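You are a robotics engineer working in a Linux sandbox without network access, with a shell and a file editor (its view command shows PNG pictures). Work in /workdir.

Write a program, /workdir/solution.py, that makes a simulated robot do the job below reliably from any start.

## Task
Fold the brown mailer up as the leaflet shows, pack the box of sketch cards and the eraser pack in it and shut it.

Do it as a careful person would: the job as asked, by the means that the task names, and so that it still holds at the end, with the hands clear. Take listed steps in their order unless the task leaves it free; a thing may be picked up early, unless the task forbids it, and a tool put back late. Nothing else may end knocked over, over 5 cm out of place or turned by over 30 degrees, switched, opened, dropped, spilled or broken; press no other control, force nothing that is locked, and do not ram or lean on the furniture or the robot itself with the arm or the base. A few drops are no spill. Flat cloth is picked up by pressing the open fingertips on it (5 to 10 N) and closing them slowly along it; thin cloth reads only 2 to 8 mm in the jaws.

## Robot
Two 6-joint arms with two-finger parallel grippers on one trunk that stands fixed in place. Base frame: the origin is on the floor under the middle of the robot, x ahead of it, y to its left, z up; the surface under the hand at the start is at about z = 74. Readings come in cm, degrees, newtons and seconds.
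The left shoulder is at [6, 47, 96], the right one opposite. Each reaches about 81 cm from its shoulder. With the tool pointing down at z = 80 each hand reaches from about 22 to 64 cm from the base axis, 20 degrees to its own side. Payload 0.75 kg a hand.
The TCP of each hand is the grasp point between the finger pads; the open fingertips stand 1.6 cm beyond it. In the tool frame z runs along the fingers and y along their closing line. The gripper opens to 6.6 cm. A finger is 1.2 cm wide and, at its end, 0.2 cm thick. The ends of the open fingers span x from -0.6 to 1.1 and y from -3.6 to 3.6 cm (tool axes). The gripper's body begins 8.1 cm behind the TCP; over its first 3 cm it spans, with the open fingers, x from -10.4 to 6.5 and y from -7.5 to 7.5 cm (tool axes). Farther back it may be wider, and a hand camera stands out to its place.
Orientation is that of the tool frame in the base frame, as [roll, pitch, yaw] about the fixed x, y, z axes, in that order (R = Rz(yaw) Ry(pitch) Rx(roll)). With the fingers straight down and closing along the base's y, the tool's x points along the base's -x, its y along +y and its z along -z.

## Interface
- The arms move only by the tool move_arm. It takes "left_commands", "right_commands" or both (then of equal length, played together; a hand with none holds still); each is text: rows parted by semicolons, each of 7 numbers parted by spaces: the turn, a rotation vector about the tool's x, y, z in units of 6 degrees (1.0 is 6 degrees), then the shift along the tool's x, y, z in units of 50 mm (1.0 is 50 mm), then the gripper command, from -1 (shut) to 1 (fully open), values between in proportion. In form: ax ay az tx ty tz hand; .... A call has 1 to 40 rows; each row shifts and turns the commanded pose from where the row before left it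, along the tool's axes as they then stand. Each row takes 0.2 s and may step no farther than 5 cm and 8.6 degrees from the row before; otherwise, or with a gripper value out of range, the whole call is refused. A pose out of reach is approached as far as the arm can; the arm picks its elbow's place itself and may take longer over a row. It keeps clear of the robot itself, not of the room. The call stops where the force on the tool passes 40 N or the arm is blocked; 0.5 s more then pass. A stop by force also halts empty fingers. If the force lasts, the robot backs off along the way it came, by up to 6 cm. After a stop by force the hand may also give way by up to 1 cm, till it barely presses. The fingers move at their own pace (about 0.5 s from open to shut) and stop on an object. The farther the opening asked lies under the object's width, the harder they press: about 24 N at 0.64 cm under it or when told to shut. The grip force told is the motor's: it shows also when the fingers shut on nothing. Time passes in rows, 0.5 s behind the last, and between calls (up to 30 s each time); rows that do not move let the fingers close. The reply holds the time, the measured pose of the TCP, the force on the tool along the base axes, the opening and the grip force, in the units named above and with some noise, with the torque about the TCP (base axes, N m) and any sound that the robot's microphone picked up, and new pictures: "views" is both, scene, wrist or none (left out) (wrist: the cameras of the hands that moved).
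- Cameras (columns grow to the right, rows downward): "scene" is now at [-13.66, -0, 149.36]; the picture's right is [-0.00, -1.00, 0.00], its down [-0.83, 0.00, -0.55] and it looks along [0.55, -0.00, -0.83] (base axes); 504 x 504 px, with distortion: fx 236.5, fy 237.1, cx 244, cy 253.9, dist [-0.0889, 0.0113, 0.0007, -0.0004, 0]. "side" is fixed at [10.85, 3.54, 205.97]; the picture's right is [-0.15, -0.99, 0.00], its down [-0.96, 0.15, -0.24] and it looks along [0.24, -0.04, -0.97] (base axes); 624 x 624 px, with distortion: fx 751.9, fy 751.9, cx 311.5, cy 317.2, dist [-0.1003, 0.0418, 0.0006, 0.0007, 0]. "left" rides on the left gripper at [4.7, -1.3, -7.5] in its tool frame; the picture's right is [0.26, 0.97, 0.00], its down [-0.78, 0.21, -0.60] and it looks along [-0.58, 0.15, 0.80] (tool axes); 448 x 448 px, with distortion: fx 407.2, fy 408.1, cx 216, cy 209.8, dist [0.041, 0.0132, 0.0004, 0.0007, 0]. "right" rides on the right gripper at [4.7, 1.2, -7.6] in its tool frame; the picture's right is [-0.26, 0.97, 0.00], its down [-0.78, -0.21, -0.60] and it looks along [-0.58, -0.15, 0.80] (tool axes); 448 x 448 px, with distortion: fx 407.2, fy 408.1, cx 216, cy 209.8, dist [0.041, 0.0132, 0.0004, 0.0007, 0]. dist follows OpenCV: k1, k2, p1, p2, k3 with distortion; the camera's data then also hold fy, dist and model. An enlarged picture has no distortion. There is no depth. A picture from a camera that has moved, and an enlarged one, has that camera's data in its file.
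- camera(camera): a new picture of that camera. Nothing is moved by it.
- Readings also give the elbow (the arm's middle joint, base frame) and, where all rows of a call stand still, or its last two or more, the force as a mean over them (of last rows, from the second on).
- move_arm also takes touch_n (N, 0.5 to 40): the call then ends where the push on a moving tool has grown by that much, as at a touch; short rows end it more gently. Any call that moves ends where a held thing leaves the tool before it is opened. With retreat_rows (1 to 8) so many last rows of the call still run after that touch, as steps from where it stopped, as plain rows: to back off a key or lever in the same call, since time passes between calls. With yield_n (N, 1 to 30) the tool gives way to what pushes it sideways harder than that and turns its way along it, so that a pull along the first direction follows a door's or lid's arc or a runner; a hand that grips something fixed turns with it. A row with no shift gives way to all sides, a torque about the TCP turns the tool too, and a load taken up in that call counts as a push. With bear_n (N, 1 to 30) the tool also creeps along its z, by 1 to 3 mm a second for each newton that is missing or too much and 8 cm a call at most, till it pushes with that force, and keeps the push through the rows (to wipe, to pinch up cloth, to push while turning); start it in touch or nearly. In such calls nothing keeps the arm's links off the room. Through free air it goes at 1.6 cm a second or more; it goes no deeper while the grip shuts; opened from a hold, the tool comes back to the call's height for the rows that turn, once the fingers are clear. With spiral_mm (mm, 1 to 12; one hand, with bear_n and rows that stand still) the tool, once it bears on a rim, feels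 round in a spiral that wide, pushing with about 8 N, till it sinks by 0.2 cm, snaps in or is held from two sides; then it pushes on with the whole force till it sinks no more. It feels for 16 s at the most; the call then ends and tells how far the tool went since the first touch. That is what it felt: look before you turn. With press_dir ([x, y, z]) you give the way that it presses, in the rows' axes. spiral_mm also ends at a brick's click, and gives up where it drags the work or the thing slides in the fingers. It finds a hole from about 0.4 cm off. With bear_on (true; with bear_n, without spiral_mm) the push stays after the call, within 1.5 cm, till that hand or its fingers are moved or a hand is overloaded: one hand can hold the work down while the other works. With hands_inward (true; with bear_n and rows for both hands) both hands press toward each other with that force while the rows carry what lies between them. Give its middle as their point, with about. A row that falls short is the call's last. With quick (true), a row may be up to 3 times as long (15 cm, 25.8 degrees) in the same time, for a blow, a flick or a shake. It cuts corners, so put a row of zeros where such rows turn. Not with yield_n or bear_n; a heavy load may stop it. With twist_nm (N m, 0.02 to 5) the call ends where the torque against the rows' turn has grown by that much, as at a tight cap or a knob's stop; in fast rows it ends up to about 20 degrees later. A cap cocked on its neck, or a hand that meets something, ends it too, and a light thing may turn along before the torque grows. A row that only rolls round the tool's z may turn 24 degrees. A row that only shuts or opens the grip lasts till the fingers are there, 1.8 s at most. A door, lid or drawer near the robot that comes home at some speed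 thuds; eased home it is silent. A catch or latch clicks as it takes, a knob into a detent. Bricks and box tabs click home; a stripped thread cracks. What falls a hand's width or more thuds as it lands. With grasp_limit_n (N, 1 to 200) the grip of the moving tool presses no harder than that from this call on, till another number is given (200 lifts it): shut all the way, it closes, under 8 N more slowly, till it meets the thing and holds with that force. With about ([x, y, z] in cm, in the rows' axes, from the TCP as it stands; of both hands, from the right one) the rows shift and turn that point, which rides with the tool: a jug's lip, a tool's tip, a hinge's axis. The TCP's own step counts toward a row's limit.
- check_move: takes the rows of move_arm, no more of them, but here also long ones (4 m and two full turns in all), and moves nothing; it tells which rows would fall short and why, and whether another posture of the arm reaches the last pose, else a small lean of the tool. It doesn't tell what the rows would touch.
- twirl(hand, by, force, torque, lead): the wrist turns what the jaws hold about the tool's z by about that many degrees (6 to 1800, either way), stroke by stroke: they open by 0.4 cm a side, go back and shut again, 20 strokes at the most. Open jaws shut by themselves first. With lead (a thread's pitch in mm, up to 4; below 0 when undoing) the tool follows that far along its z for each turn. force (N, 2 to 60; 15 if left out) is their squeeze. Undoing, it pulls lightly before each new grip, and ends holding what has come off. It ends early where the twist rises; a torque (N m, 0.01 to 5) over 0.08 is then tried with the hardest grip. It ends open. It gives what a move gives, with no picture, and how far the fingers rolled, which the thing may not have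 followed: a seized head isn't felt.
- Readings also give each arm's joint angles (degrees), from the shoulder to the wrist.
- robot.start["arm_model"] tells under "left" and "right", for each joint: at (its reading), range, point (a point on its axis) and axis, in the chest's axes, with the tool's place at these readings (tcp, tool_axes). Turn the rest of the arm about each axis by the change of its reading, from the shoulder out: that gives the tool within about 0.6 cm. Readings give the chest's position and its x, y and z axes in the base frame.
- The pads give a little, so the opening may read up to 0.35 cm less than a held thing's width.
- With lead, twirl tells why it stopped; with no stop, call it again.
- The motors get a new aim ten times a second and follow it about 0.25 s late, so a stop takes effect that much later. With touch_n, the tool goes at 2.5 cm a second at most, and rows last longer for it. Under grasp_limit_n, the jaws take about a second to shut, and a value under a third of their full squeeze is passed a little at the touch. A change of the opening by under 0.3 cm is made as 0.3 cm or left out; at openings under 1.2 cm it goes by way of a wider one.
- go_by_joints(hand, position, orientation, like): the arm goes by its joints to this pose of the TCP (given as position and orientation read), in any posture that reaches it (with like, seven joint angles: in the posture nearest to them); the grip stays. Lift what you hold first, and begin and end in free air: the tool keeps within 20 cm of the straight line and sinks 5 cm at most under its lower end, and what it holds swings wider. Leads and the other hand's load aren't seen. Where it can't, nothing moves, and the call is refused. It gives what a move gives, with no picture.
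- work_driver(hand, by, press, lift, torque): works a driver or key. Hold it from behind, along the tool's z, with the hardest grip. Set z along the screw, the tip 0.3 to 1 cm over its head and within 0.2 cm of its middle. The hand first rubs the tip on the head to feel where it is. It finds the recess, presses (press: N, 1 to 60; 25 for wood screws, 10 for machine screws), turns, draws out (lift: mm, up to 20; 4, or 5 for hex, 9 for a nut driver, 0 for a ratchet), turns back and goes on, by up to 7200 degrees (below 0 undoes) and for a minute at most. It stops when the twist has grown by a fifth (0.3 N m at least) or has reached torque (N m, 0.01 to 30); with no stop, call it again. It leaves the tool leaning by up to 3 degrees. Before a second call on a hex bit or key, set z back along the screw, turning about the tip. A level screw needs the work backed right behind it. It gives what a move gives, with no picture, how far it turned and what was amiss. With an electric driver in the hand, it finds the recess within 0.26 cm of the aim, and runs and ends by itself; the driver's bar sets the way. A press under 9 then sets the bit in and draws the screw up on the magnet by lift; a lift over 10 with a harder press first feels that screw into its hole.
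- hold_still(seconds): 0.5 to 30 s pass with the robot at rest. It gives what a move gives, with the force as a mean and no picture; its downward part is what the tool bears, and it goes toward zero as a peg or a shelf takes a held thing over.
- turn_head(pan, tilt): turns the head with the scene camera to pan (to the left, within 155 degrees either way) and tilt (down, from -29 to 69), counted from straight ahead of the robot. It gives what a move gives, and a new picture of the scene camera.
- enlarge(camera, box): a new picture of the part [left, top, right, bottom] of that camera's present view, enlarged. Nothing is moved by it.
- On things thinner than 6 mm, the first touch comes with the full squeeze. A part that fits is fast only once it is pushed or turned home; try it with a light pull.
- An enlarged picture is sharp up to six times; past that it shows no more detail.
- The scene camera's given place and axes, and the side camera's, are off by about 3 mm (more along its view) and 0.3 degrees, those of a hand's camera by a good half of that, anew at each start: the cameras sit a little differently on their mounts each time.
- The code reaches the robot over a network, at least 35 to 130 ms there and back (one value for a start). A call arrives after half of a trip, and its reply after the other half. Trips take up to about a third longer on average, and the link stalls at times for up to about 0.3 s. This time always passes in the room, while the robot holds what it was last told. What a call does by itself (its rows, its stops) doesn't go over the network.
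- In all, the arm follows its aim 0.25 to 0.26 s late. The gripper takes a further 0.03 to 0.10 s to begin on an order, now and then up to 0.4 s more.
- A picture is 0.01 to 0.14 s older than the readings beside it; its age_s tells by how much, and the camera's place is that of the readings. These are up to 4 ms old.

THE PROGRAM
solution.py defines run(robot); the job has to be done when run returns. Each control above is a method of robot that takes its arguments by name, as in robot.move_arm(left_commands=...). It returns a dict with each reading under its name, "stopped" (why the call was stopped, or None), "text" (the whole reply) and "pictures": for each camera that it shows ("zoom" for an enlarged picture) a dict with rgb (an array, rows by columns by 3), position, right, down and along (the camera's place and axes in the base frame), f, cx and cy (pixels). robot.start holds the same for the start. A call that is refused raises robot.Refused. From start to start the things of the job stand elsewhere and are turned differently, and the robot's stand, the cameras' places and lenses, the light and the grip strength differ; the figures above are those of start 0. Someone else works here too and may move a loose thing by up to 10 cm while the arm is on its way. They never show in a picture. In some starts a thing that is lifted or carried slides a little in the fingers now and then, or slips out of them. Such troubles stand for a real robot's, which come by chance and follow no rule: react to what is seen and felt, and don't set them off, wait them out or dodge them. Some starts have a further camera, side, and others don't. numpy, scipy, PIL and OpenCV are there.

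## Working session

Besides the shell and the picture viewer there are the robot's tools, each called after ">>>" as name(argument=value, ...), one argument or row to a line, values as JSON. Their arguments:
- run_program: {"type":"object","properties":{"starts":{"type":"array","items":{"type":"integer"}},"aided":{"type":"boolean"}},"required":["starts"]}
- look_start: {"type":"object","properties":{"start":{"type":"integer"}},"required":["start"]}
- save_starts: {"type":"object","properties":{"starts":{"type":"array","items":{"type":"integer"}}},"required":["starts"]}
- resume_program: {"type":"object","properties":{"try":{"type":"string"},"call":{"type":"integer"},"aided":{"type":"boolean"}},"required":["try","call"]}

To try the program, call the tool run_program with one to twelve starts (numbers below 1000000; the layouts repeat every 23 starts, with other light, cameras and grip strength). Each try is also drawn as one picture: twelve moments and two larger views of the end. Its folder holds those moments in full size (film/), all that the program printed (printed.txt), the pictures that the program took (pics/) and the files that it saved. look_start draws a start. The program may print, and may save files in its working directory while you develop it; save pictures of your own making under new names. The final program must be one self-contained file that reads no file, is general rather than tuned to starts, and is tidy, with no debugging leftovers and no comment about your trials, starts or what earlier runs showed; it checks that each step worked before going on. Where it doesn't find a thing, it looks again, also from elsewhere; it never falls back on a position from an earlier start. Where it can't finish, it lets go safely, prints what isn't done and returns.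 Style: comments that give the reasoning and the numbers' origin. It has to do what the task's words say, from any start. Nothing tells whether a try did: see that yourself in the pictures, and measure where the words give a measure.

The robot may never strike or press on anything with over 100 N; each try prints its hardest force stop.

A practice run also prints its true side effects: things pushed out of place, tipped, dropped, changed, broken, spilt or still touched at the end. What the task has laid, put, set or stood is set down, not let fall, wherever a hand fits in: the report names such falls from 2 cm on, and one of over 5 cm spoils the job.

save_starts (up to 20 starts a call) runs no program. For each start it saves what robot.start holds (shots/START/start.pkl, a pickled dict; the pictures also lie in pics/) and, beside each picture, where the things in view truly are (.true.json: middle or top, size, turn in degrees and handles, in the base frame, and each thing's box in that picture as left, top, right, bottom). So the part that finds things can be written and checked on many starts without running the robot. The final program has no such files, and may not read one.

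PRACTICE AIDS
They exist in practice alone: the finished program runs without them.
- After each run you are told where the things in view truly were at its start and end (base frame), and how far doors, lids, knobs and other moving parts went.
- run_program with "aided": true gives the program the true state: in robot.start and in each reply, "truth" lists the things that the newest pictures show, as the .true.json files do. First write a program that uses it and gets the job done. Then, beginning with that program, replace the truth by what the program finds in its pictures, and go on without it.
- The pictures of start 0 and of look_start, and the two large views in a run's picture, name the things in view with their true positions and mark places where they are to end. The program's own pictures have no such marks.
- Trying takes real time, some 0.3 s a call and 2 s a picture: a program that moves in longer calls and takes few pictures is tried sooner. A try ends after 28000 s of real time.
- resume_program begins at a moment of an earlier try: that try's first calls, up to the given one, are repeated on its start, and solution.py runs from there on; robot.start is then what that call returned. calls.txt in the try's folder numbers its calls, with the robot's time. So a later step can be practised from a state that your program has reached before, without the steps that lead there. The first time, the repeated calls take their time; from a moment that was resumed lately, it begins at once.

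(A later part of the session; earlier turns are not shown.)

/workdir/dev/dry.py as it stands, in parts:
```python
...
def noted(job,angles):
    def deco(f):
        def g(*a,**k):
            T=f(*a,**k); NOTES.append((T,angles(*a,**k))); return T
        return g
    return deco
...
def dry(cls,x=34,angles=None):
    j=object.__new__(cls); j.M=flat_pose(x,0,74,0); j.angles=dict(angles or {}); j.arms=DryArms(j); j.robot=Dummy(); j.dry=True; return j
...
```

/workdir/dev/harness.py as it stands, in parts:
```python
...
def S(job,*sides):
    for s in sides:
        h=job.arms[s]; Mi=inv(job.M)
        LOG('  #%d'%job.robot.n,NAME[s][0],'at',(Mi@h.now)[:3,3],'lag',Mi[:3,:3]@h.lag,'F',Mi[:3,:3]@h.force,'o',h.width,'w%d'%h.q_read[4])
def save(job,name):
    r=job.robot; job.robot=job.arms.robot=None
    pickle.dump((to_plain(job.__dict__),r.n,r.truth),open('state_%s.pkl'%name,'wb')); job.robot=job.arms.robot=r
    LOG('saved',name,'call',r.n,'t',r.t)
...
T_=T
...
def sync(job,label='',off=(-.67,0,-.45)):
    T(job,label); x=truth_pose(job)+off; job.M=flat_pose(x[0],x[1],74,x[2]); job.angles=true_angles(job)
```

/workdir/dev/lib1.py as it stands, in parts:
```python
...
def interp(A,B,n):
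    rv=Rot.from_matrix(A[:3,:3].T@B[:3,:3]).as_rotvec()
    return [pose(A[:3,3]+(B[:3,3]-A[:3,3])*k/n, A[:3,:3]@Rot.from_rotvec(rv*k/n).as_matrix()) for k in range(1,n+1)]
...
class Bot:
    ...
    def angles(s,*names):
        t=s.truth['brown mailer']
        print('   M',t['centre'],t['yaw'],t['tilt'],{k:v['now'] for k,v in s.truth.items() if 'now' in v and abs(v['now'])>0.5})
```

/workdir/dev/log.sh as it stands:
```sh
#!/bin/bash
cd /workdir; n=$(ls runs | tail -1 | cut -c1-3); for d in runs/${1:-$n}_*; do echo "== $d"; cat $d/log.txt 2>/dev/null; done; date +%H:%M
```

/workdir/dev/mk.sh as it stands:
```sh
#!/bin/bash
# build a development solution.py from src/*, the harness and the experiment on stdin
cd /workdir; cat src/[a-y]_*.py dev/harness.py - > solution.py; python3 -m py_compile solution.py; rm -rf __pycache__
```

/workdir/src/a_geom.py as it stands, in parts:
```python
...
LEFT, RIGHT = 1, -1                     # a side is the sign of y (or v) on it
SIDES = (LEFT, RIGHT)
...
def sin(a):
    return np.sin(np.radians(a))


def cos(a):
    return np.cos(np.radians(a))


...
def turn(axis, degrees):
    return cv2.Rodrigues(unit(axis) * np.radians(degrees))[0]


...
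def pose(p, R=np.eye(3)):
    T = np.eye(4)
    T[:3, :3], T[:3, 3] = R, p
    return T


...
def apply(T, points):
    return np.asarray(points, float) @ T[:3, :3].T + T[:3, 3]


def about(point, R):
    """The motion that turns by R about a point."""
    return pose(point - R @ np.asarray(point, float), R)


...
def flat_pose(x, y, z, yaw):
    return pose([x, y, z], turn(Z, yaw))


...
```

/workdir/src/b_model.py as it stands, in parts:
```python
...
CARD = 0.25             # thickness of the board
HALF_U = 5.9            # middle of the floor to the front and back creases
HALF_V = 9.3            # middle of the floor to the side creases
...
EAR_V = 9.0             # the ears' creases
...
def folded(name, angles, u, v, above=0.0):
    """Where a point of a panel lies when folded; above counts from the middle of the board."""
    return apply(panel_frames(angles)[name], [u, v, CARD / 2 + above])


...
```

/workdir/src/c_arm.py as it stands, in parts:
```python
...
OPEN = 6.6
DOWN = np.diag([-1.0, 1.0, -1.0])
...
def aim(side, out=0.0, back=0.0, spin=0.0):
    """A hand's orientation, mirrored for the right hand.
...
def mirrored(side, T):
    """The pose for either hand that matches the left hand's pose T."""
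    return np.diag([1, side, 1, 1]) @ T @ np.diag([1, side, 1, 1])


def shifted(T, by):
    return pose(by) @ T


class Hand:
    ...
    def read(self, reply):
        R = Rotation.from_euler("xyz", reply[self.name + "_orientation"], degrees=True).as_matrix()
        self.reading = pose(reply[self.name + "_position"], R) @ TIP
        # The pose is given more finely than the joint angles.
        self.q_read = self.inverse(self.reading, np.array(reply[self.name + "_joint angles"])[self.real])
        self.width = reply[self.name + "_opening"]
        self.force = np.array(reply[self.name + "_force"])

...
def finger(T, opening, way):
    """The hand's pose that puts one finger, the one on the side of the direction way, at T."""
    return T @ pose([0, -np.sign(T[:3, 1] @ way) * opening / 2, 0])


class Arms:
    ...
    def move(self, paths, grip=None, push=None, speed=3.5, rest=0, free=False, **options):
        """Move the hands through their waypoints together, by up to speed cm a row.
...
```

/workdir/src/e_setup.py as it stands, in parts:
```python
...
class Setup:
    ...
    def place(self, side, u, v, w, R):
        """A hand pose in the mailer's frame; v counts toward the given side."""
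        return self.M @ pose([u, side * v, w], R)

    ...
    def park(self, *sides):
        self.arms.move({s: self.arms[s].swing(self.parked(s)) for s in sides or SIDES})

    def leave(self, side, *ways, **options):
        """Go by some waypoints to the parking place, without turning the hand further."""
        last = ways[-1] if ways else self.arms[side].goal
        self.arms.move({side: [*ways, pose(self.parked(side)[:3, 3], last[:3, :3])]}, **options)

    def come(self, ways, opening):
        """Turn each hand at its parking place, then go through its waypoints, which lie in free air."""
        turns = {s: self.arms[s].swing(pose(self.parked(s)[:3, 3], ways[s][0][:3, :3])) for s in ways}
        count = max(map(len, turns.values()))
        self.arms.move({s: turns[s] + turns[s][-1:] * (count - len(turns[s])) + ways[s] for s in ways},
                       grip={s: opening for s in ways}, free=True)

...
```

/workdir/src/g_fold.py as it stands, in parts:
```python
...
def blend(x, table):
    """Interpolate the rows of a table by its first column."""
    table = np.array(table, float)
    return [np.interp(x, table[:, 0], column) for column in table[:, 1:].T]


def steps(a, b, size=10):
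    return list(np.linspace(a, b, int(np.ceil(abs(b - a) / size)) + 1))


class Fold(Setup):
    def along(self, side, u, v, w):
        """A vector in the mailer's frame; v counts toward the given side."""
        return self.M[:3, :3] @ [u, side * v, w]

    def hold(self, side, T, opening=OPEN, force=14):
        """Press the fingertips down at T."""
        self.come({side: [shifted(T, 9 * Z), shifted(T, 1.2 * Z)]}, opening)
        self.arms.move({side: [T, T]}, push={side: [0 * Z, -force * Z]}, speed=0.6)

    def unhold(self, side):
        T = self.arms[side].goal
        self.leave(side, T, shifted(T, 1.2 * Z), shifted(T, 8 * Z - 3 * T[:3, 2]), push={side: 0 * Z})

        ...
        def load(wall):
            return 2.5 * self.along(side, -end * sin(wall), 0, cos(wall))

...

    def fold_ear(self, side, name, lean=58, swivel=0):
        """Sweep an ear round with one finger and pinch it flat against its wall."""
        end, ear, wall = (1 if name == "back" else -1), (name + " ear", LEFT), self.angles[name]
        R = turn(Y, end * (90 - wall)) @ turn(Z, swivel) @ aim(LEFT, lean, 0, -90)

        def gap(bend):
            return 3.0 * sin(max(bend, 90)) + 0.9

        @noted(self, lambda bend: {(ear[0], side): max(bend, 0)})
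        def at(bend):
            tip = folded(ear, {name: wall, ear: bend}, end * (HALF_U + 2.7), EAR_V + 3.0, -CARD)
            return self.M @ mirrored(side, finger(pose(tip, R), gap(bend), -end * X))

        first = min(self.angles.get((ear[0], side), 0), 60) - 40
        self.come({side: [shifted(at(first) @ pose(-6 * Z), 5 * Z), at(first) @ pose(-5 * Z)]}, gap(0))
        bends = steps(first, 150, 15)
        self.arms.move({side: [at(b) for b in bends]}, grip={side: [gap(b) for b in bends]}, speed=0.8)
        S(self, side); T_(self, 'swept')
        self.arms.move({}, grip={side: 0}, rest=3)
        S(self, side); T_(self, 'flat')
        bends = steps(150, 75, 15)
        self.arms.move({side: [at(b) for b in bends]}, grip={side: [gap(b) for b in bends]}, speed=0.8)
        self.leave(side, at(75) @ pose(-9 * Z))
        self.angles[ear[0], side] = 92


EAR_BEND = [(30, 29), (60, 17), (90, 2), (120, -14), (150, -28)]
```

View /workdir/pics/scenes.png

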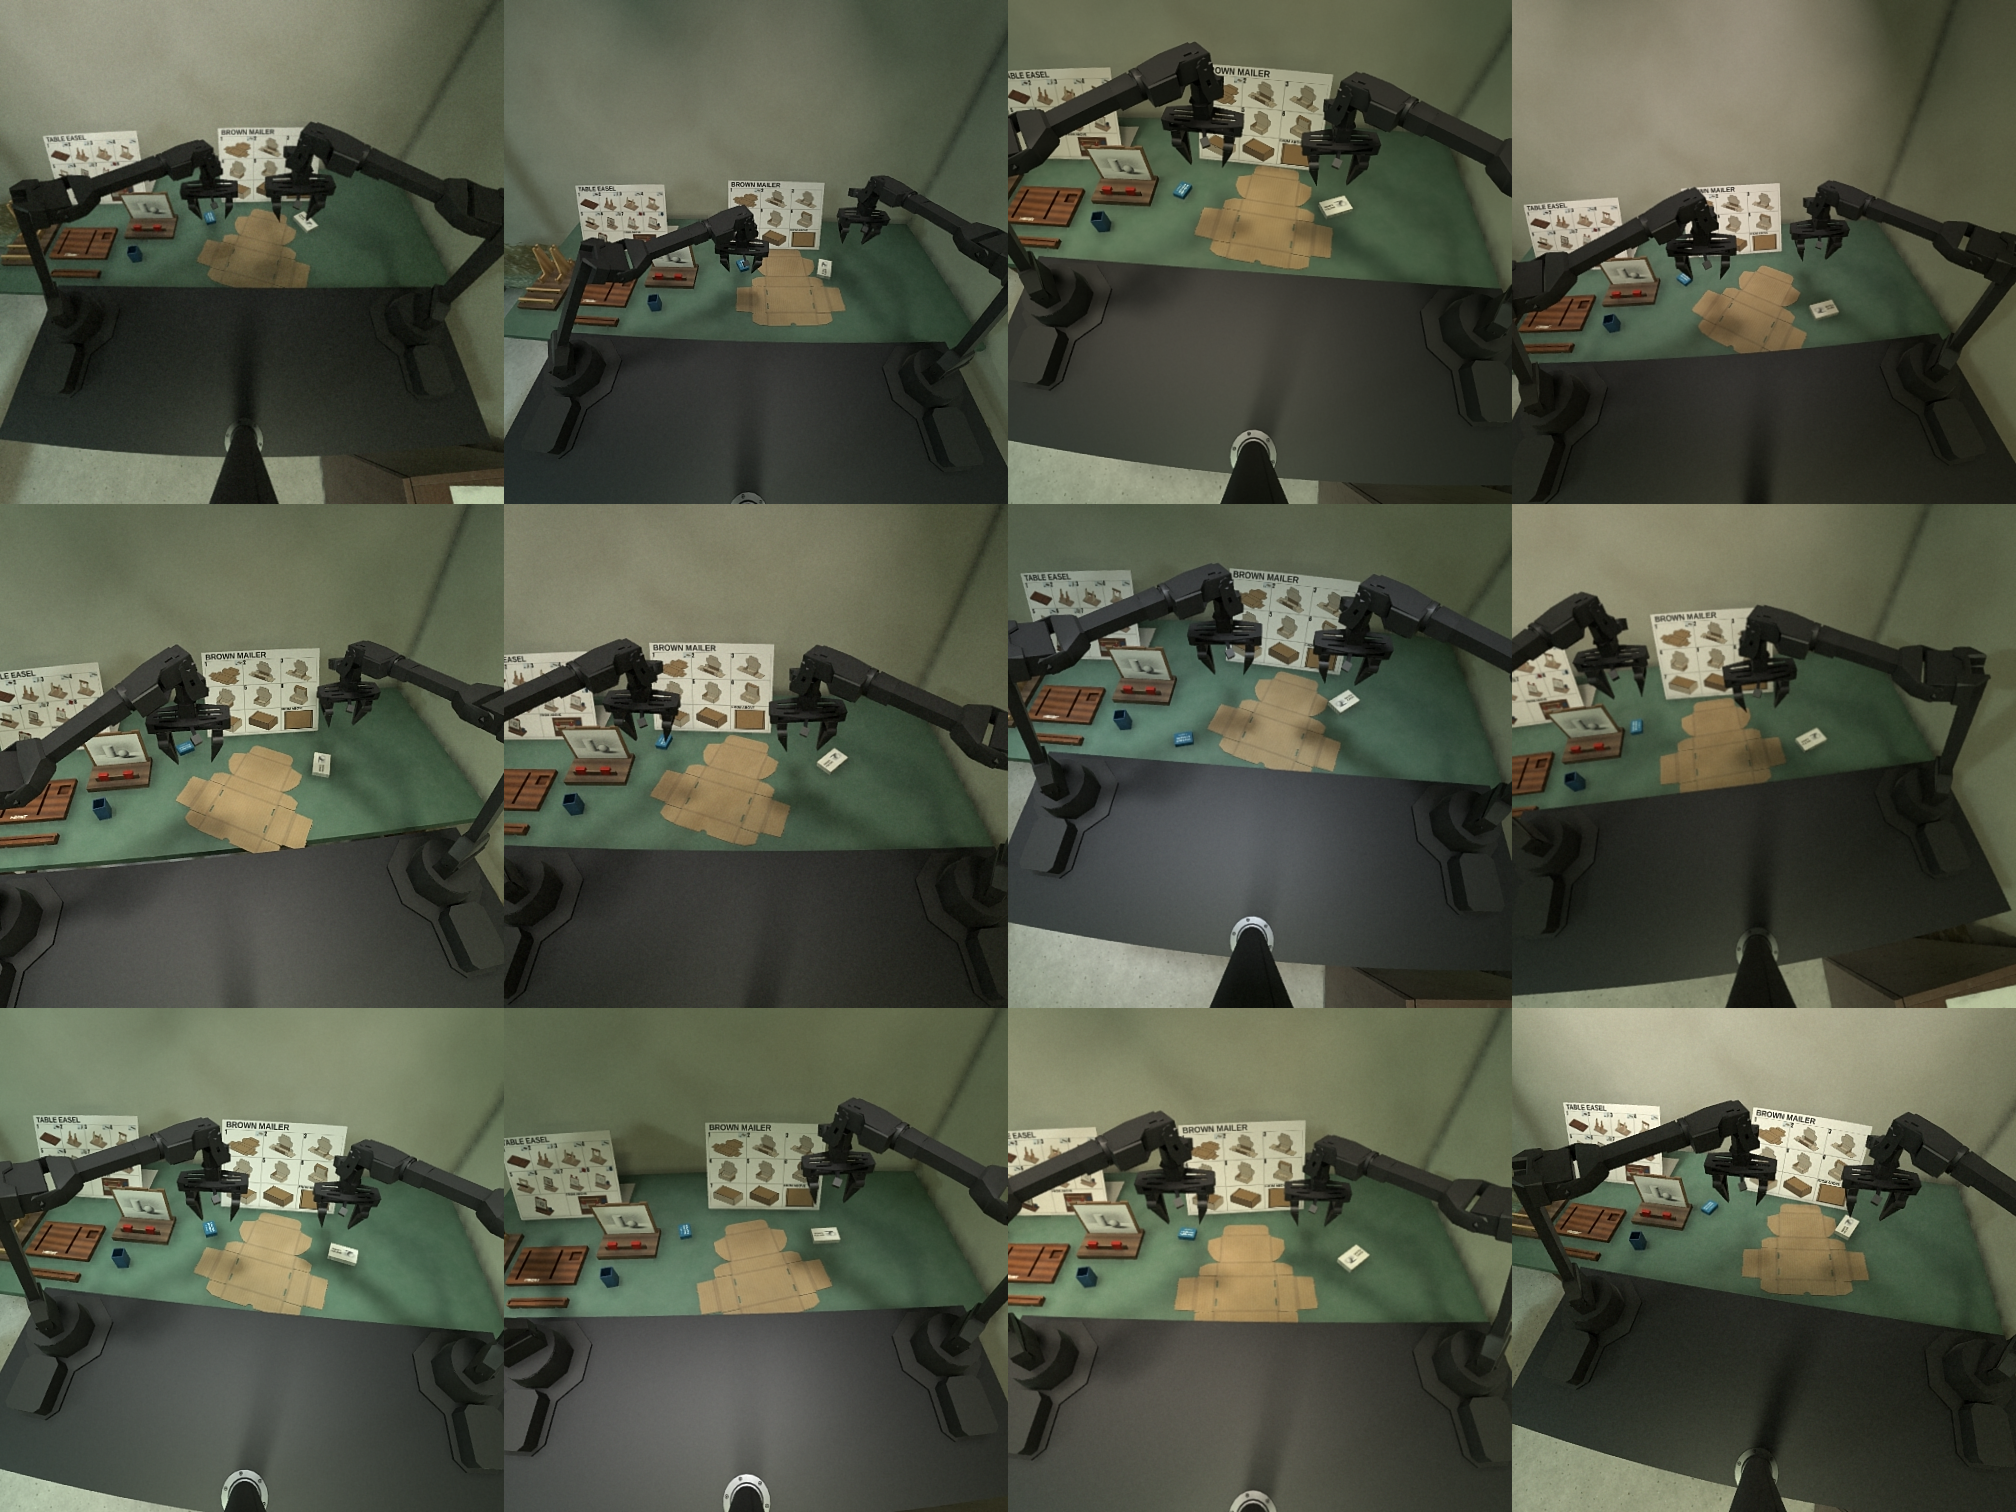

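```bash
cd /workdir && python3 - <<'EOF'
s=open('src/g_fold.py').read()
s=s.replace('''    def fold_ear(self, side, name, lean=58, swivel=0):''','''    def fold_ear(self, side, name):''')
s=s.replace('''        R = turn(Y, end * (90 - wall)) @ turn(Z, swivel) @ aim(LEFT, lean, 0, -90)
''','')
s=s.replace('''            tip = folded(ear, {name: wall, ear: bend}, end * (HALF_U + 2.7), EAR_V + 3.0, -CARD)
''','''            tip = folded(ear, {name: wall, ear: bend}, end * (HALF_U + 2.9), EAR_V + 2.8, -CARD)
            lean = np.interp(bend, (60, 150), (48, 60)) if name == "back" else 30
            R = turn(Y, end * (90 - wall)) @ aim(LEFT, lean, 0, -90)
''')
s=s.replace("return 3.0 * sin(max(bend, 90)) + 0.9","return 2.8 * sin(max(bend, 90)) + 0.9")
open('src/g_fold.py','w').write(s)
open('dev/harness.py','a').write('''def true_item(job,name,off=(-.67,0)):
    t=job.robot.truth[name]; return flat_pose(t['centre'][0]+off[0],t['centre'][1]+off[1],74,t['yaw'])
def carry(job,side,A,B,G):
    """prototype: item poses A, B; grip G in the item's frame"""
    job.come({side:[shifted(A@G,12*Z),shifted(A@G,3*Z)]},OPEN)
    job.arms.move({side:A@G},speed=1); job.arms.move({},grip={side:0},grasp_limit_n=10); S(job,side)
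    job.arms.move({side:[shifted(A@G,6*Z),shifted(B@G,6*Z),shifted(B@G,.8*Z)]},speed=2); job.arms.move({side:B@G},speed=.5); S(job,side)
    job.arms.move({},grip={side:OPEN},grasp_limit_n=200); job.leave(side,shifted(B@G,10*Z))
''')
EOF
dev/dry.py <<'EOF'
j=dry(Fold,41.2,{'front':83,'back':81})
carry(j,RIGHT,flat_pose(49.2,-21.8,74,87),flat_pose(42,-42,74,87),pose([0,0,.45],turn(Z,180)@DOWN))
carry(j,LEFT,flat_pose(49.2,29,74,160),flat_pose(27,30,74,160),pose([0,0,.45],turn(Z,180)@DOWN))
j.hold(RIGHT,j.place(RIGHT,0,5,CARD,aim(RIGHT,10,-15,180)))
j.fold_ear(LEFT,'back');j.fold_ear(LEFT,'front'); j.unhold(RIGHT)
j.hold(LEFT,j.place(LEFT,0,5,CARD,aim(LEFT,10,-15,180)))
j.fold_ear(RIGHT,'back');j.fold_ear(RIGHT,'front'); j.unhold(LEFT)
EOF
dev/mk.sh <<'EOF'
def run(robot):
    j=load(robot,Fold,'027','f1')
    j.park()
    carry(j,RIGHT,true_item(j,'box of sketch cards'),flat_pose(42,-42,74,87),pose([0,0,.45],turn(Z,180)@DOWN))
    carry(j,LEFT,true_item(j,'eraser pack'),flat_pose(27,30,74,160),pose([0,0,.45],turn(Z,180)@DOWN))
    sync(j,'moved'); save(j,'f2')
    j.hold(RIGHT,j.place(RIGHT,0,5,CARD,aim(RIGHT,10,-15,180)))
    j.fold_ear(LEFT,'back');j.fold_ear(LEFT,'front'); j.unhold(RIGHT)
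    sync(j,'left ears')
    j.hold(LEFT,j.place(LEFT,0,5,CARD,aim(LEFT,10,-15,180)))
    j.fold_ear(RIGHT,'back');j.fold_ear(RIGHT,'front'); j.unhold(LEFT)
    sync(j,'right ears'); save(j,'e1')
EOF
```

```text
fold_ear:769 [20] l:BEl/f=-0.5@10 l:Wgl/rail=0.8@19
fold_ear:771 [4] l:back/f=-0.5@0 l:lid/f=-0.3@0 l:BEl/f=-0.5@0 l:Wgl/f=-0.4@0 l:Wgl/rail=0.8@0
fold_ear:774 [6] l:Wgl/rail=0.8@0
fold_ear:769 [20] l:FEl/f=-0.5@10
fold_ear:771 [4] l:front/f=-0.5@0 l:FEl/f=-0.5@0
fold_ear:774 [6] l:FEl/f=-0.2@5
come:557 [28] l:FEl/f=-0.4@26 l:BEl/f=0.0@26
hold:661 [6] l:FEl/f=-0.4@0 l:BEl/f=-0.1@2
fold_ear:769 [20] l:FEl/f=-0.4@6 l:BEl/f=-0.1@6 r:BEr/f=-0.5@10 r:Wgr/rail=0.8@19
fold_ear:771 [4] l:FEl/f=-0.4@0 l:BEl/f=-0.1@0 r:back/f=-0.5@0 r:lid/f=-0.3@0 r:BEr/f=-0.5@0 r:Wgr/f=-0.4@0 r:Wgr/rail=0.8@0
fold_ear:774 [6] l:FEl/f=-0.4@0 l:BEl/f=-0.1@0 r:Wgr/rail=0.8@0
fold_ear:769 [20] l:FEl/f=-0.4@6 l:BEl/f=-0.1@6 r:FEr/f=-0.5@10
fold_ear:771 [4] l:FEl/f=-0.4@0 l:BEl/f=-0.1@0 r:front/f=-0.5@0 r:FEr/f=-0.5@0
fold_ear:774 [6] l:FEl/f=-0.4@0 l:BEl/f=-0.1@0 r:FEr/f=-0.2@5
leave:551 [15] l:FEl/f=-0.4@0 l:BEl/f=-0.1@0
```

```bash
cd /workdir && dev/mk.sh <<'EOF'
def run(robot):
    j=load(robot,Fold,'027','f1')
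    j.park()
    carry(j,RIGHT,true_item(j,'box of sketch cards'),flat_pose(42,-42,74,87),pose([0,0,.45],turn(Z,180)@DOWN))
    carry(j,LEFT,true_item(j,'eraser pack'),flat_pose(27,30,74,160),pose([0,0,.45],turn(Z,180)@DOWN))
    sync(j,'moved'); save(j,'f2')
    j.hold(RIGHT,j.place(RIGHT,0,4,CARD,aim(RIGHT,0,-15,180)),5)
    j.fold_ear(LEFT,'back');j.fold_ear(LEFT,'front'); j.unhold(RIGHT)
    sync(j,'left ears')
    j.hold(LEFT,j.place(LEFT,0,2.5,CARD,aim(LEFT,0,-15,180)),5)
    j.fold_ear(RIGHT,'back');j.fold_ear(RIGHT,'front'); j.unhold(LEFT)
    sync(j,'right ears'); save(j,'e1')
EOF
```

```text
(no output)
```

>>> resume_program(
  try="027_start2",
  call=96,
  aided=true,
)

```text
start 2: the program ran to its end; ended at 380 s after 53 calls; force stops 0; side effects: none; picture: runs/030_start2/film.png
truly, at the start (base frame, cm): brown mailer middle [36.1, 1.2, 74.1], turned -97.0 degrees; box of sketch cards middle [46.7, -21.0, 74.9], turned 114.0 degrees; brown mailer inside top [36.5, 1.1, 74.3], turned -97.0 degrees; eraser pack middle [49.8, 29.0, 74.9], turned 160.0 degrees; brown mailer right wall top middle [34.3, -13.7, 74.1], turned to 0.0 degrees (shut 90.0, open 0.0); brown mailer right outer wall middle [34.7, -10.7, 74.1], turned to -0.0 degrees (shut 90.0, open 0.0); brown mailer right inner wall middle [34.0, -16.6, 74.1], turned to 0.0 degrees (shut 90.0, open 0.0); brown mailer right front ear middle [26.3, -9.3, 74.1], turned to -0.0 degrees (shut 90.0, open 0.0); brown mailer right back ear middle [43.1, -11.3, 74.1], turned to 0.0 degrees (shut 90.0, open 0.0); brown mailer left front ear middle [29.1, 13.7, 74.1], turned to -0.0 degrees (shut 90.0, open 0.0); brown mailer left outer wall middle [37.5, 13.1, 74.1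], turned to -0.0 degrees (shut 90.0, open 0.0); brown mailer left wall top middle [37.9, 16.1, 74.1], turned to 0.0 degrees (shut 90.0, open 0.0); brown mailer front wall middle [27.6, 2.2, 74.1], turned to 0.0 degrees (shut 90.0, open 0.0); brown mailer left inner wall middle [38.2, 19.0, 74.1], turned to 0.0 degrees (shut 90.0, open 0.0); brown mailer back wall middle [44.6, 0.2, 74.1], turned to -0.0 degrees (shut 90.0, open 0.0); brown mailer right lid wing middle [51.9, -10.9, 74.1], turned to 0.0 degrees (shut 90.0, open 0.0)
truly, at the end (base frame, cm): brown mailer middle [44.0, -0.7, 74.1], turned -95.0 degrees; box of sketch cards middle [42.7, -41.8, 74.9], turned 87.0 degrees; brown mailer inside top [44.4, -0.8, 74.3], turned -95.0 degrees; eraser pack middle [28.0, 29.7, 74.9], turned 161.0 degrees; brown mailer right lid wing middle [51.0, -11.5, 85.2], turned to 0.0 degrees (shut 90.0, open 0.0); brown mailer right front ear middle [36.8, -11.8, 76.7], turned to 0.8 degrees (shut 90.0, open 0.0); brown mailer left front ear middle [39.0, 11.3, 76.7], turned to 5.1 degrees (shut 90.0, open 0.0); brown mailer right inner wall middle [42.4, -18.6, 74.2], turned to -0.0 degrees (shut 90.0, open 0.0); brown mailer right wall top middle [42.7, -15.7, 74.2], turned to 1.3 degrees (shut 90.0, open 0.0); brown mailer left inner wall middle [45.5, 17.1, 74.2], turned to -0.0 degrees (shut 90.0, open 0.0); board clip middle [45.8, 44.5, 77.9], turned -90.0 degrees; brown mailer left lid wing middle [52.7, 8.7, 85.2], turned to 0.0 degrees (shut 90.0, open 0.0); brown mailer right outer wall middle [42.9, -12.7, 74.2], turned to 0.0 degrees (shut 90.0, open 0.0); brown mailer left wall top middle [45.2, 14.2, 74.2], turned to 0.9 degrees (shut 90.0, open 0.0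); brown mailer right back ear middle [47.0, -9.9, 77.1], turned to 92.3 degrees (shut 90.0, open 0.0); brown mailer left outer wall middle [45.0, 11.2, 74.2], turned to 0.1 degrees (shut 90.0, open 0.0)
truly, parts that move: brown mailer right wall top turns from 90 (shut) to 0 (open) degrees: 0 at the start, 0 to 1.3 on the way, 1.3 at the end; brown mailer right outer wall turns from 90 (shut) to 0 (open) degrees: -0 at the start, -0.3 to 0.3 on the way, 0 at the end; brown mailer right inner wall turns from 90 (shut) to 0 (open) degrees: 0 at the start, 0 to 0 on the way, -0 at the end; brown mailer right front ear turns from 90 (shut) to 0 (open) degrees: -0 at the start, -8 to 11.8 on the way, 0.8 at the end; brown mailer right back ear turns from 90 (shut) to 0 (open) degrees: 0 at the start, -20.1 to 172 on the way, 92.3 at the end; brown mailer left front ear turns from 90 (shut) to 0 (open) degrees: -0 at the start, -12.6 to 38.7 on the way, 5.1 at the end; brown mailer left outer wall turns from 90 (shut) to 0 (open) degrees: -0 at the start, -0.7 to 1 on the way, 0.1 at the end; brown mailer left wall top turns from 90 (shut) to 0 (open) degrees: 0 at the start, 0 to 0.9 on the way, 0.9 at the end
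```

```bash
cd /workdir && dev/log.sh
```

```text
== runs/030_start2
  #100 r at [  8.48 -21.43   0.41] lag [0.12 0.06 0.04] F [-1.4  -0.14  3.2 ] o 5.57 w52
  #102 r at [  1.86 -41.59   0.46] lag [ 0.08 -0.17 -0.01] F [0.18 0.81 4.3 ] o 5.57 w32
  #107 l at [ 6.91 29.73  0.18] lag [ 0.17 -0.32  0.27] F [ 0.21 -0.49  4.4 ] o 3.91 w49
  #109 l at [-15.11  29.67   0.6 ] lag [ 0.04  0.12 -0.15] F [ 1.1  -0.07  1.9 ] o 3.91 w24
T#112 moved [41.9, -0.2, 74.1] -1.0 tilt 0 BEr=-8? BEl=3 FEr=-1 FEl=1 Oul=1 back=81? front=83?
saved f2 call 112 t 285.6
  #117 l at [6.12 6.91 2.96] lag [-0.23 -0.21  0.1 ] F [-3.39  3.01  3.  ] o 2.32 w54
T#118 swept [41.9, -0.2, 74.1] -1.0 tilt 0 BEr=-8 BEl=147 FEr=-1 FEl=1? Oul=1 back=74 front=83
  #119 l at [6.2  6.72 3.09] lag [-0.32 -0.02 -0.03] F [-3.29  3.21  2.8 ] o 0.53 w54
T#120 flat [41.9, -0.2, 74.1] -1.0 tilt 0 BEr=-8 BEl=172 FEr=-1 FEl=1? Oul=1 back=82 front=83
  #124 l at [-3.29  9.88  2.76] lag [-2.48 -3.18  0.3 ] F [-10.48  27.72  14.9 ] o 2.23 w21
T#125 swept [43.5, -1.7, 74.2] -7.0 tilt 0 BEr=-8 BEl=94 FEr=-1 FEl=30 Oul=-1 Rml=1 back=79 front=96
  #126 l at [-5.98  6.42  3.  ] lag [0.2  0.28 0.06] F [-1.96  1.95  1.5 ] o 0.0 w20
T#127 flat [43.5, -1.7, 74.1] -7.0 tilt 0 BEr=-8 BEl=94 FEr=-1 FEl=4 Rml=1 back=79 front=83
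T#131 left ears [43.1, -1.2, 74.1] -7.0 tilt 0 BEr=-8 BEl=94? FEr=-1 FEl=6 Rml=1 back=79? front=83?
  #135 r at [ 6.16 -7.02  2.91] lag [-0.18  0.32  0.15] F [-3.55 -2.81  2.4 ] o 2.28 w47
T#136 swept [43.2, -1.3, 74.1] -7.0 tilt 0 BEr=145 BEl=94 FEr=-1? FEl=6 Rml=1 back=74 front=83
  #137 r at [ 6.29 -6.9   2.97] lag [-0.32  0.2   0.09] F [-3.61 -4.54  0.5 ] o 0.51 w47
T#138 flat [43.2, -1.3, 74.1] -7.0 tilt 0 BEr=172 BEl=94 FEr=-1? FEl=6 Rml=1 back=81 front=83 lid=1
  #142 r at [-6.   -6.88  2.93] lag [0.23 0.18 0.13] F [-3.64 -5.05  3.6 ] o 2.23 w13
T#143 swept [44.0, -0.7, 74.2] -5.0 tilt 0 BEr=92 BEl=94 FEr=12 FEl=5 Rmr=1 Rml=1 back=79 front=101 lid=1
  #144 r at [-5.86 -6.81  3.  ] lag [0.09 0.11 0.06] F [-2.23 -2.83  1.1 ] o 0.0 w13
T#145 flat [44.0, -0.7, 74.1] -5.0 tilt 0 BEr=92 BEl=94 FEl=5 Rmr=1 Rml=1 back=79 front=90 lid=1
T#149 right ears [44.0, -0.7, 74.1] -5.0 tilt 0 BEr=92 BEl=94? FEr=1 FEl=5 Rmr=1 Rml=1 back=79? front=83? lid=1?
saved e1 call 149 t 380.3
04:56
```

```bash
cd /workdir && python3 - <<'EOF'
s=open('src/g_fold.py').read()
a=s.index("        def gap(bend):"); b=s.index("        first = min(self.angles.get((ear[0]")
s=s[:a]+'''        def gap(bend):
            return 2.8 * sin(max(bend, 90)) + 0.9

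        @noted(self, lambda bend: {(ear[0], side): max(bend, 0)})
        def at(bend):
            height, radius, lean = blend(bend, ((60, 1.5, 4.0, 45), (140, 2.9, 2.8, 59 if name == "back" else 45)))
            tip = folded(ear, {name: wall, ear: bend}, end * (HALF_U + height), EAR_V + radius, -CARD)
            R = turn(Y, end * (90 - wall)) @ aim(LEFT, lean, 0, -90)
            return self.M @ mirrored(side, finger(pose(tip, R), gap(bend), -end * X))

'''+s[b:]
s=s.replace("0), 60) - 40","0), 60) - 25")
s=s.replace("        def gap(bend):\n            return 2.8 * sin(max(bend, 90)) + 0.9","        def gap(bend):\n            return np.interp(bend, (90, 120, 150), (4.4, 3.6, 2.3))")
open('src/g_fold.py','w').write(s)
EOF
dev/dry.py <<'EOF'
for x in (38,41.2):
  j=dry(Fold,x,{'front':83,'back':81})
  j.hold(RIGHT,j.place(RIGHT,0,4,CARD,aim(RIGHT,0,-15,180)),5)
  j.fold_ear(LEFT,'back');j.fold_ear(LEFT,'front'); j.unhold(RIGHT)
EOF
dev/mk.sh <<'EOF'
def run(robot):
    j=load(robot,Fold,'030','f2')
    j.hold(RIGHT,j.place(RIGHT,0,4,CARD,aim(RIGHT,0,-15,180)),5)
    j.fold_ear(LEFT,'front');j.fold_ear(LEFT,'back'); j.unhold(RIGHT)
    sync(j,'left ears')
    j.hold(LEFT,j.place(LEFT,0,2.5,CARD,aim(LEFT,0,-15,180)),5)
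    j.fold_ear(RIGHT,'front');j.fold_ear(RIGHT,'back'); j.unhold(LEFT)
    sync(j,'right ears'); save(j,'e1')
EOF
```

```text
fold_ear:769 [28] l:BEl/f=-0.6@12 l:Wgl/rail=0.7@27 l:Wgl/d405=1.0@27
fold_ear:771 [4] l:back/f=-0.5@0 l:lid/f=-0.3@0 l:BEl/f=-0.5@0 l:Wgl/f=-0.4@0 l:Wgl/rail=0.7@0 l:Wgl/d405=1.0@0
fold_ear:774 [9] l:Wgl/rail=0.7@0 l:Wgl/d405=1.0@0
come:557 [12] l:limit6=8.6@10 l:plate/rail=1.0@10
fold_ear:769 [28] l:limit6=2.4@6 l:plate/rail=1.0@0 l:FEl/f=-0.6@12
fold_ear:771 [4] l:front/f=-0.5@0 l:FEl/f=-0.4@0
fold_ear:769 [28] l:BEl/f=-0.6@12 l:Wgl/rail=0.7@27 l:Wgl/d405=1.0@27
fold_ear:771 [4] l:back/f=-0.5@0 l:lid/f=-0.3@0 l:BEl/f=-0.5@0 l:Wgl/f=-0.4@0 l:Wgl/rail=0.7@0 l:Wgl/d405=1.0@0
fold_ear:774 [9] l:Wgl/rail=0.7@0 l:Wgl/d405=1.0@0
fold_ear:769 [28] l:limit6=8.9@6 l:FEl/f=-0.6@12
fold_ear:771 [4] l:front/f=-0.5@0 l:FEl/f=-0.4@0
```

>>> resume_program(
  try="030_start2",
  call=112,
  aided=true,
)

```text
start 2: the program ran to its end; ended at 389 s after 37 calls; force stops 0; side effects: none; picture: runs/031_start2/film.png
truly, at the start (base frame, cm): brown mailer middle [36.1, 1.2, 74.1], turned -97.0 degrees; box of sketch cards middle [46.7, -21.0, 74.9], turned 114.0 degrees; brown mailer inside top [36.5, 1.1, 74.3], turned -97.0 degrees; eraser pack middle [49.8, 29.0, 74.9], turned 160.0 degrees; brown mailer right wall top middle [34.3, -13.7, 74.1], turned to 0.0 degrees (shut 90.0, open 0.0); brown mailer right outer wall middle [34.7, -10.7, 74.1], turned to -0.0 degrees (shut 90.0, open 0.0); brown mailer right inner wall middle [34.0, -16.6, 74.1], turned to 0.0 degrees (shut 90.0, open 0.0); brown mailer right front ear middle [26.3, -9.3, 74.1], turned to -0.0 degrees (shut 90.0, open 0.0); brown mailer right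 back ear middle [43.1, -11.3, 74.1], turned to 0.0 degrees (shut 90.0, open 0.0); brown mailer left front ear middle [29.1, 13.7, 74.1], turned to -0.0 degrees (shut 90.0, open 0.0); brown mailer left outer wall middle [37.5, 13.1, 74.1], turned to -0.0 degrees (shut 90.0, open 0.0); brown mailer left wall top middle [37.9, 16.1, 74.1], turned to 0.0 degrees (shut 90.0, open 0.0); brown mailer front wall middle [27.6, 2.2, 74.1], turned to 0.0 degrees (shut 90.0, open 0.0); brown mailer left inner wall middle [38.2, 19.0, 74.1], turned to 0.0 degrees (shut 90.0, open 0.0); brown mailer back wall middle [44.6, 0.2, 74.1], turned to -0.0 degrees (shut 90.0, open 0.0); brown mailer right lid wing middle [51.9, -10.9, 74.1], turned to 0.0 degrees (shut 90.0, open 0.0)
truly, at the end (base frame, cm): brown mailer middle [42.0, -0.4, 74.1], turned -91.0 degrees; box of sketch cards middle [42.7, -41.8, 74.9], turned 87.0 degrees; brown mailer inside top [42.4, -0.4, 74.3], turned -91.0 degrees; eraser pack middle [28.0, 29.7, 74.9], turned 161.0 degrees; brown mailer right lid wing middle [49.5, -10.7, 85.2], turned to 0.0 degrees (shut 90.0, open 0.0); brown mailer left lid wing middle [50.0, 9.6, 85.2], turned to 0.0 degrees (shut 90.0, open 0.0); brown mailer right inner wall middle [41.6, -18.3, 74.2], turned to -0.0 degrees (shut 90.0, open 0.0); brown mailer left inner wall middle [42.4, 17.5, 74.3], turned to -0.0 degrees (shut 90.0, open 0.0); brown mailer right front ear middle [38.0, -9.2, 77.1], turned to 92.1 degrees (shut 90.0, open 0.0); brown mailer right wall top middle [41.7, -15.4, 74.2], turned to 0.2 degrees (shut 90.0, open 0.0); brown mailer left front ear middle [38.4, 8.6, 77.1], turned to 92.3 degrees (shut 90.0, open 0.0); brown mailer left wall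 top middle [42.3, 14.6, 74.2], turned to 0.3 degrees (shut 90.0, open 0.0); board clip middle [45.8, 44.5, 77.9], turned -90.0 degrees; brown mailer right outer wall middle [41.8, -12.4, 74.2], turned to 0.2 degrees (shut 90.0, open 0.0); brown mailer left outer wall middle [42.2, 11.6, 74.2], turned to 0.6 degrees (shut 90.0, open 0.0); brown mailer right back ear middle [45.6, -9.4, 77.1], turned to 92.2 degrees (shut 90.0, open 0.0)
truly, parts that move: brown mailer right wall top turns from 90 (shut) to 0 (open) degrees: 0 at the start, 0 to 0.2 on the way, 0.2 at the end; brown mailer right outer wall turns from 90 (shut) to 0 (open) degrees: -0 at the start, -0 to 0.2 on the way, 0.2 at the end; brown mailer right inner wall turns from 90 (shut) to 0 (open) degrees: 0 at the start, 0 to 0 on the way, -0 at the end; brown mailer right front ear turns from 90 (shut) to 0 (open) degrees: -0 at the start, -1.2 to 172 on the way, 92.1 at the end; brown mailer right back ear turns from 90 (shut) to 0 (open) degrees: 0 at the start, -8.4 to 172 on the way, 92.2 at the end; brown mailer left front ear turns from 90 (shut) to 0 (open) degrees: -0 at the start, -0 to 172 on the way, 92.3 at the end; brown mailer left outer wall turns from 90 (shut) to 0 (open) degrees: -0 at the start, -0 to 0.7 on the way, 0.6 at the end; brown mailer left wall top turns from 90 (shut) to 0 (open) degrees: 0 at the start, 0 to 0.3 on the way, 0.3 at the end
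```

```bash
cd /workdir && dev/log.sh
```

```text
== runs/031_start2
  #117 l at [-5.55  6.97  2.89] lag [-0.22 -0.27  0.17] F [-0.37  2.59 -0.3 ] o 2.32 w27
T#118 swept [41.9, -0.2, 74.1] -1.0 tilt 0 BEr=-8 BEl=3 FEr=-1 FEl=142 Oul=1 back=81 front=78
  #119 l at [-5.69  6.76  2.97] lag [-0.08 -0.05  0.09] F [-0.78  2.78 -2.7 ] o 0.55 w27
T#120 flat [42.0, -0.2, 74.2] -2.0 tilt 0 BEr=-8 BEl=3 FEr=-1 FEl=172 Oul=1 back=81 front=87
  #124 l at [5.98 7.05 2.89] lag [-0.1  -0.35  0.17] F [-4.59  2.97  3.4 ] o 2.32 w53
T#125 swept [42.0, -0.2, 74.1] -2.0 tilt 0 BEr=-8 BEl=141 FEr=-1 FEl=92 Oul=1 back=75 front=80
  #126 l at [6.18 7.02 2.94] lag [-0.3  -0.32  0.12] F [-0.99  3.17  0.5 ] o 0.51 w53
T#127 flat [42.0, -0.2, 74.1] -1.0 tilt 0 BEr=-8 BEl=172 FEr=-1 FEl=92 Oul=1 back=83 front=80 lid=1
T#131 left ears [41.9, -0.3, 74.1] -1.0 tilt 0 BEr=-8 BEl=92? FEr=-1 FEl=92 Oul=1 back=81? front=80? lid=1?
  #135 r at [-5.59 -7.3   2.77] lag [-0.35  0.6   0.3 ] F [ 0.66 -2.18 -2.6 ] o 2.28 w22
T#136 swept [42.0, -0.4, 74.1] -1.0 tilt 0 BEr=-8 BEl=92 FEr=140 FEl=92 Oul=1 back=80 front=77 lid=1
  #137 r at [-5.82 -7.19  2.77] lag [-0.12  0.49  0.29] F [-3.03 -6.09  0.6 ] o 0.51 w22
T#138 flat [42.0, -0.4, 74.1] -1.0 tilt 0 BEr=-8 BEl=92 FEr=172 FEl=92 Oul=1 back=80 front=85 lid=1
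  #142 r at [ 5.97 -7.04  2.84] lag [-0.07  0.34  0.23] F [-4.81 -3.34  3.2 ] o 2.25 w50
T#143 swept [42.0, -0.4, 74.1] -1.0 tilt 0 BEr=142 BEl=92 FEr=92 FEl=92 Oul=1 back=74 front=80
  #144 r at [ 6.19 -7.02  2.82] lag [-0.28  0.32  0.24] F [-1.12 -2.73  0.4 ] o 0.53 w49
T#145 flat [42.0, -0.4, 74.1] -1.0 tilt 0 BEr=172 BEl=92 FEr=92 FEl=92 Oul=1 back=83 front=80 lid=1
T#149 right ears [42.0, -0.4, 74.1] -1.0 tilt 0 BEr=92 BEl=92? FEr=92 FEl=92 Oul=1 back=80? front=80? lid=1?
saved e1 call 149 t 388.4
04:59
```

```bash
cd /workdir && python3 - <<'EOF'
s=open('src/g_fold.py').read()
s=s.replace('''

EAR_BEND =''','''
    def lift_side(self, side, top=80):
        """Pry a side wall off the table and bend it up, so that it stays clear of the table."""
        opening, outward = 4.2, self.along(side, 0, 1, 0)

        @noted(self, lambda angle, *more: {("outer", side): angle})
        def at(angle, beyond=0.0):
            depth, lean = blend(angle, ((0, 0, 10), (10, 0, 10), (40, 1.3, 32), (80, 2.4, 20)))
            tip = apply(about([0, HALF_V, CARD / 2], turn(X, angle)), [0, 20.35 + beyond - depth, 0.0])
            return finger(self.place(side, *tip, aim(side, lean, 0, 0)), opening, outward)

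        def load(angle):
            force = np.interp(angle, (6, 20), (3.5, 0))
            return self.along(side, 0, -force * cos(angle), -force * sin(angle))

        self.come({side: [shifted(at(0, 0.6), 8 * Z), shifted(at(0, 0.6), Z)]}, opening)
        self.arms.move({side: [at(0, 0.6), at(0, 0.6), at(0), at(0)]}, speed=0.3,
                       push={side: [0 * Z, -2 * Z, -2 * Z, load(0)]})
        S(self, side); T_(self, 'touch')
        for angles in (steps(0, 10, 2), steps(10, 30, 4), steps(30, top, 8)):
            self.arms.move({side: [at(a) for a in angles]}, speed=0.35, push={side: [load(a) for a in angles]})
            S(self, side); T_(self, 'pried')
        self.arms.move({side: [at(a) for a in steps(top, 35)]}, speed=1)
        self.leave(side, at(35) @ pose(-6 * Z))

    def roll_side(self, side):
        """Stand a side wall up, roll its inner half over the ears and pinch it till its tabs click in."""
        outer, rim, inner = ("outer", LEFT), ("rim", LEFT), ("inner", LEFT)

        @noted(self, lambda wall, roll, *more: {("outer", side): wall, ("rim", side): roll / 2, ("inner", side): roll / 2})
        def at(wall, roll, lean, opening):
            tip = folded(inner, {outer: wall, rim: roll / 2, inner: roll / 2}, -0.5, 15.3 + 2.8, -CARD)
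            T = pose(tip, turn(X, -lean) @ aim(LEFT, 0, -13, 180))
            return self.M @ mirrored(side, T @ pose([0, -opening / 2 * np.sign(T[:3, 1] @ (Z - Y)), 0]))

        first = self.angles[outer[0], side] - 14
        rise = [(a, np.interp(a, (40, 90), (0, 30)), np.interp(a, (20, 60), (50, 58)), np.interp(a, (40, 90), (1.3, 5.0)))
                for a in steps(first, 90)]
        over = []
        for roll in steps(45, 165, 15):
            tip = folded(inner, {outer: 90, rim: roll / 2, inner: roll / 2}, 0, 15.3 + 2.8, -CARD)
            lean = np.clip(np.degrees(np.arctan2(tip[2] - 3.5, 9.5 - tip[1])), 0, 58)
            over.append((90, roll, lean, min(5.0, (9.5 - tip[1]) / cos(lean))))
        start = at(*rise[0])
        self.come({side: [shifted(start, self.along(side, 0, 6, 8)), shifted(start, self.along(side, 0, 5, 0))]}, 1.3)
        for part in (rise, over[:4], over[4:7], over[7:]):
            self.arms.move({side: [at(*p) for p in part]}, grip={side: [p[3] for p in part]}, speed=0.6)
            S(self, side); T_(self, 'roll %s' % (np.array(part[-1]),))
        pinch = self.place(side, -0.5, 8.97, 2.0, aim(side, 0, -13, 180))
        self.arms.move({side: pinch}, grip={side: 0}, speed=0.4, rest=4)
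        S(self, side); T_(self, 'pinched')
        self.arms.move({}, grip={side: 3.0}, rest=2)
        self.leave(side, pinch @ pose(-10 * Z))


EAR_BEND =''')
open('src/g_fold.py','w').write(s)
EOF
dev/dry.py <<'EOF'
A={'front':84,'back':84,**{(n,s):92 for n in('front ear','back ear') for s in SIDES}}
for x in (38,41.2):
  j=dry(Fold,x,A)
  j.hold(RIGHT,j.place(RIGHT,0,2,CARD,aim(RIGHT,22,-15,180)),0)
  j.lift_side(LEFT); j.angles['outer',LEFT]=33; j.roll_side(LEFT)
EOF
```

```text
hold:661 [5] r:FEr/rail=0.7@2
lift_side:793 [8] r:FEr/rail=0.7@0
lift_side:797 [11] r:FEr/rail=0.7@0
lift_side:797 [16] r:FEr/rail=0.7@0
lift_side:797 [29] r:FEr/rail=0.7@0 l:Inl/f=-0.5@22
lift_side:799 [11] r:FEr/rail=0.7@0 l:Inl/f=-0.2@6
roll_side:823 [33] r:FEr/rail=0.7@8 l:Inl/f=-0.5@10
roll_side:823 [8] r:FEr/rail=0.7@0
roll_side:823 [8] l:jump=-29.3@1 l:limit6=-66.8@7 l:pitch=12.8@0 r:FEr/rail=0.7@0 HH/rail/rail=0.8@7
roll_side:823 [3] l:limit6=-70.4@2 r:FEr/rail=0.7@0 HH/rail/rail=-0.5@2
roll_side:826 [7] l:limit6=-70.7@2 l:Oul/f=-0.4@2 l:Rml/f=-0.3@2 l:Inl/f=-0.6@2 r:FEr/rail=0.7@0 HH/rail/rail=-0.5@0 l:FEl/f=-0.2@2
roll_side:828 [4] l:limit6=-70.7@0 l:Inl/f=-0.1@0 r:FEr/rail=0.7@0 HH/rail/rail=-0.3@0
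leave:551 [10] l:limit6=-70.2@0 HH/rail/rail=0.8@0
hold:661 [5] r:FEr/rail=0.7@2
lift_side:793 [8] r:FEr/rail=0.7@0
lift_side:797 [11] r:FEr/rail=0.7@0
lift_side:797 [16] r:FEr/rail=0.7@0
lift_side:797 [29] r:FEr/rail=0.7@0 l:Inl/f=-0.5@22
lift_side:799 [11] r:FEr/rail=0.7@0 l:Inl/f=-0.2@6
roll_side:823 [33] r:FEr/rail=0.7@8 l:Inl/f=-0.5@10
roll_side:823 [8] r:FEr/rail=0.7@0
roll_side:823 [8] l:jump=-22.7@1 l:limit6=-62.1@7 r:FEr/rail=0.7@0 HH/rail/rail=0.8@7
roll_side:823 [3] l:limit6=-66.1@2 r:FEr/rail=0.7@0 HH/rail/rail=-0.5@2
roll_side:826 [7] l:limit6=-66.3@2 l:Oul/f=-0.4@2 l:Rml/f=-0.3@2 l:Inl/f=-0.6@2 r:FEr/rail=0.7@0 HH/rail/rail=-0.5@0 l:FEl/f=-0.2@2
roll_side:828 [4] l:limit6=-66.3@0 l:Inl/f=-0.1@0 r:FEr/rail=0.7@0 HH/rail/rail=-0.3@0
leave:551 [10] l:limit6=-66.0@0 HH/rail/rail=0.8@0
```

```bash
cd /workdir && sed -i 's/roll \/ 2}, -0.5, 15.3 + 2.8/roll \/ 2}, -2, 15.3 + 2.8/; s/aim(LEFT, 0, -13, 180))/aim(LEFT, 0, 0, 180))/; s/self.place(side, -0.5, 8.97, 2.0, aim(side, 0, -13, 180))/self.place(side, -2, 8.97, 2.0, aim(side, 0, 0, 180))/' src/g_fold.py && dev/dry.py <<'EOF'
A={'front':88,'back':88,**{(n,s):92 for n in('front ear','back ear') for s in SIDES},('outer',-1):90,('rim',-1):90,('inner',-1):90}
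for x in (38,41.2):
  print(x)
  j=dry(Fold,x,A)
  j.hold(RIGHT,j.place(RIGHT,-1.2,3,CARD,aim(RIGHT,22,-8,90)),0); print(j.arms[-1].q_goal.astype(int))
  j.angles['outer',LEFT]=33; j.roll_side(LEFT)
EOF
```

```text
38
come:557 [37] r:lid/rail=1.0@36 r:Wgr/rail=1.0@36
hold:661 [6] r:lid/rail=0.9@2 r:Wgr/rail=0.9@2
[ 52  40  94  16  23 129]
roll_side:823 [33] r:lid/rail=0.9@8 r:Wgr/rail=0.9@8 l:Inl/f=-0.4@10
roll_side:823 [8] r:lid/rail=0.9@0 r:Wgr/rail=0.9@0
roll_side:823 [8] l:limit6=-51.0@7 r:lid/rail=0.9@0 r:Wgr/rail=0.9@0 HH/rail/cam=2.2@7
roll_side:823 [3] l:limit6=-57.4@1 r:lid/rail=0.9@0 r:Wgr/rail=0.9@0 HH/rail/cam=1.4@2
roll_side:826 [7] l:limit6=-57.1@0 l:Oul/f=-0.3@2 l:Rml/f=-0.2@2 r:lid/rail=0.9@0 r:Wgr/rail=0.9@0 HH/rail/cam=1.5@0 l:Inl/f=-0.6@2 l:FEl/f=-0.2@2
roll_side:828 [4] l:limit6=-57.0@0 l:Inl/f=-0.1@0 r:lid/rail=0.9@0 r:Wgr/rail=0.9@0 HH/rail/cam=1.7@0
leave:551 [10] l:limit6=-56.9@0
41.2
come:557 [37] r:lid/rail=1.0@36 r:Wgr/rail=1.0@36
hold:661 [6] r:lid/rail=0.9@2 r:Wgr/rail=0.9@2
[ 49  43  88  17  27 126]
roll_side:823 [33] r:lid/rail=0.9@8 r:Wgr/rail=0.9@8 l:Inl/f=-0.4@10
roll_side:823 [8] r:lid/rail=0.9@0 r:Wgr/rail=0.9@0 l:limit6=7.0@7
roll_side:823 [8] l:limit6=-48.3@7 r:lid/rail=0.9@0 r:Wgr/rail=0.9@0 HH/rail/cam=2.2@7
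roll_side:823 [3] l:limit6=-54.6@1 r:lid/rail=0.9@0 r:Wgr/rail=0.9@0 HH/rail/cam=1.4@2
roll_side:826 [7] l:limit6=-54.3@0 l:Oul/f=-0.3@2 l:Rml/f=-0.2@2 r:lid/rail=0.9@0 r:Wgr/rail=0.9@0 HH/rail/cam=1.5@0 l:Inl/f=-0.6@2 l:FEl/f=-0.2@2
roll_side:828 [4] l:limit6=-54.1@0 l:Inl/f=-0.1@0 r:lid/rail=0.9@0 r:Wgr/rail=0.9@0 HH/rail/cam=1.7@0
leave:551 [10] l:limit6=-54.1@0
```

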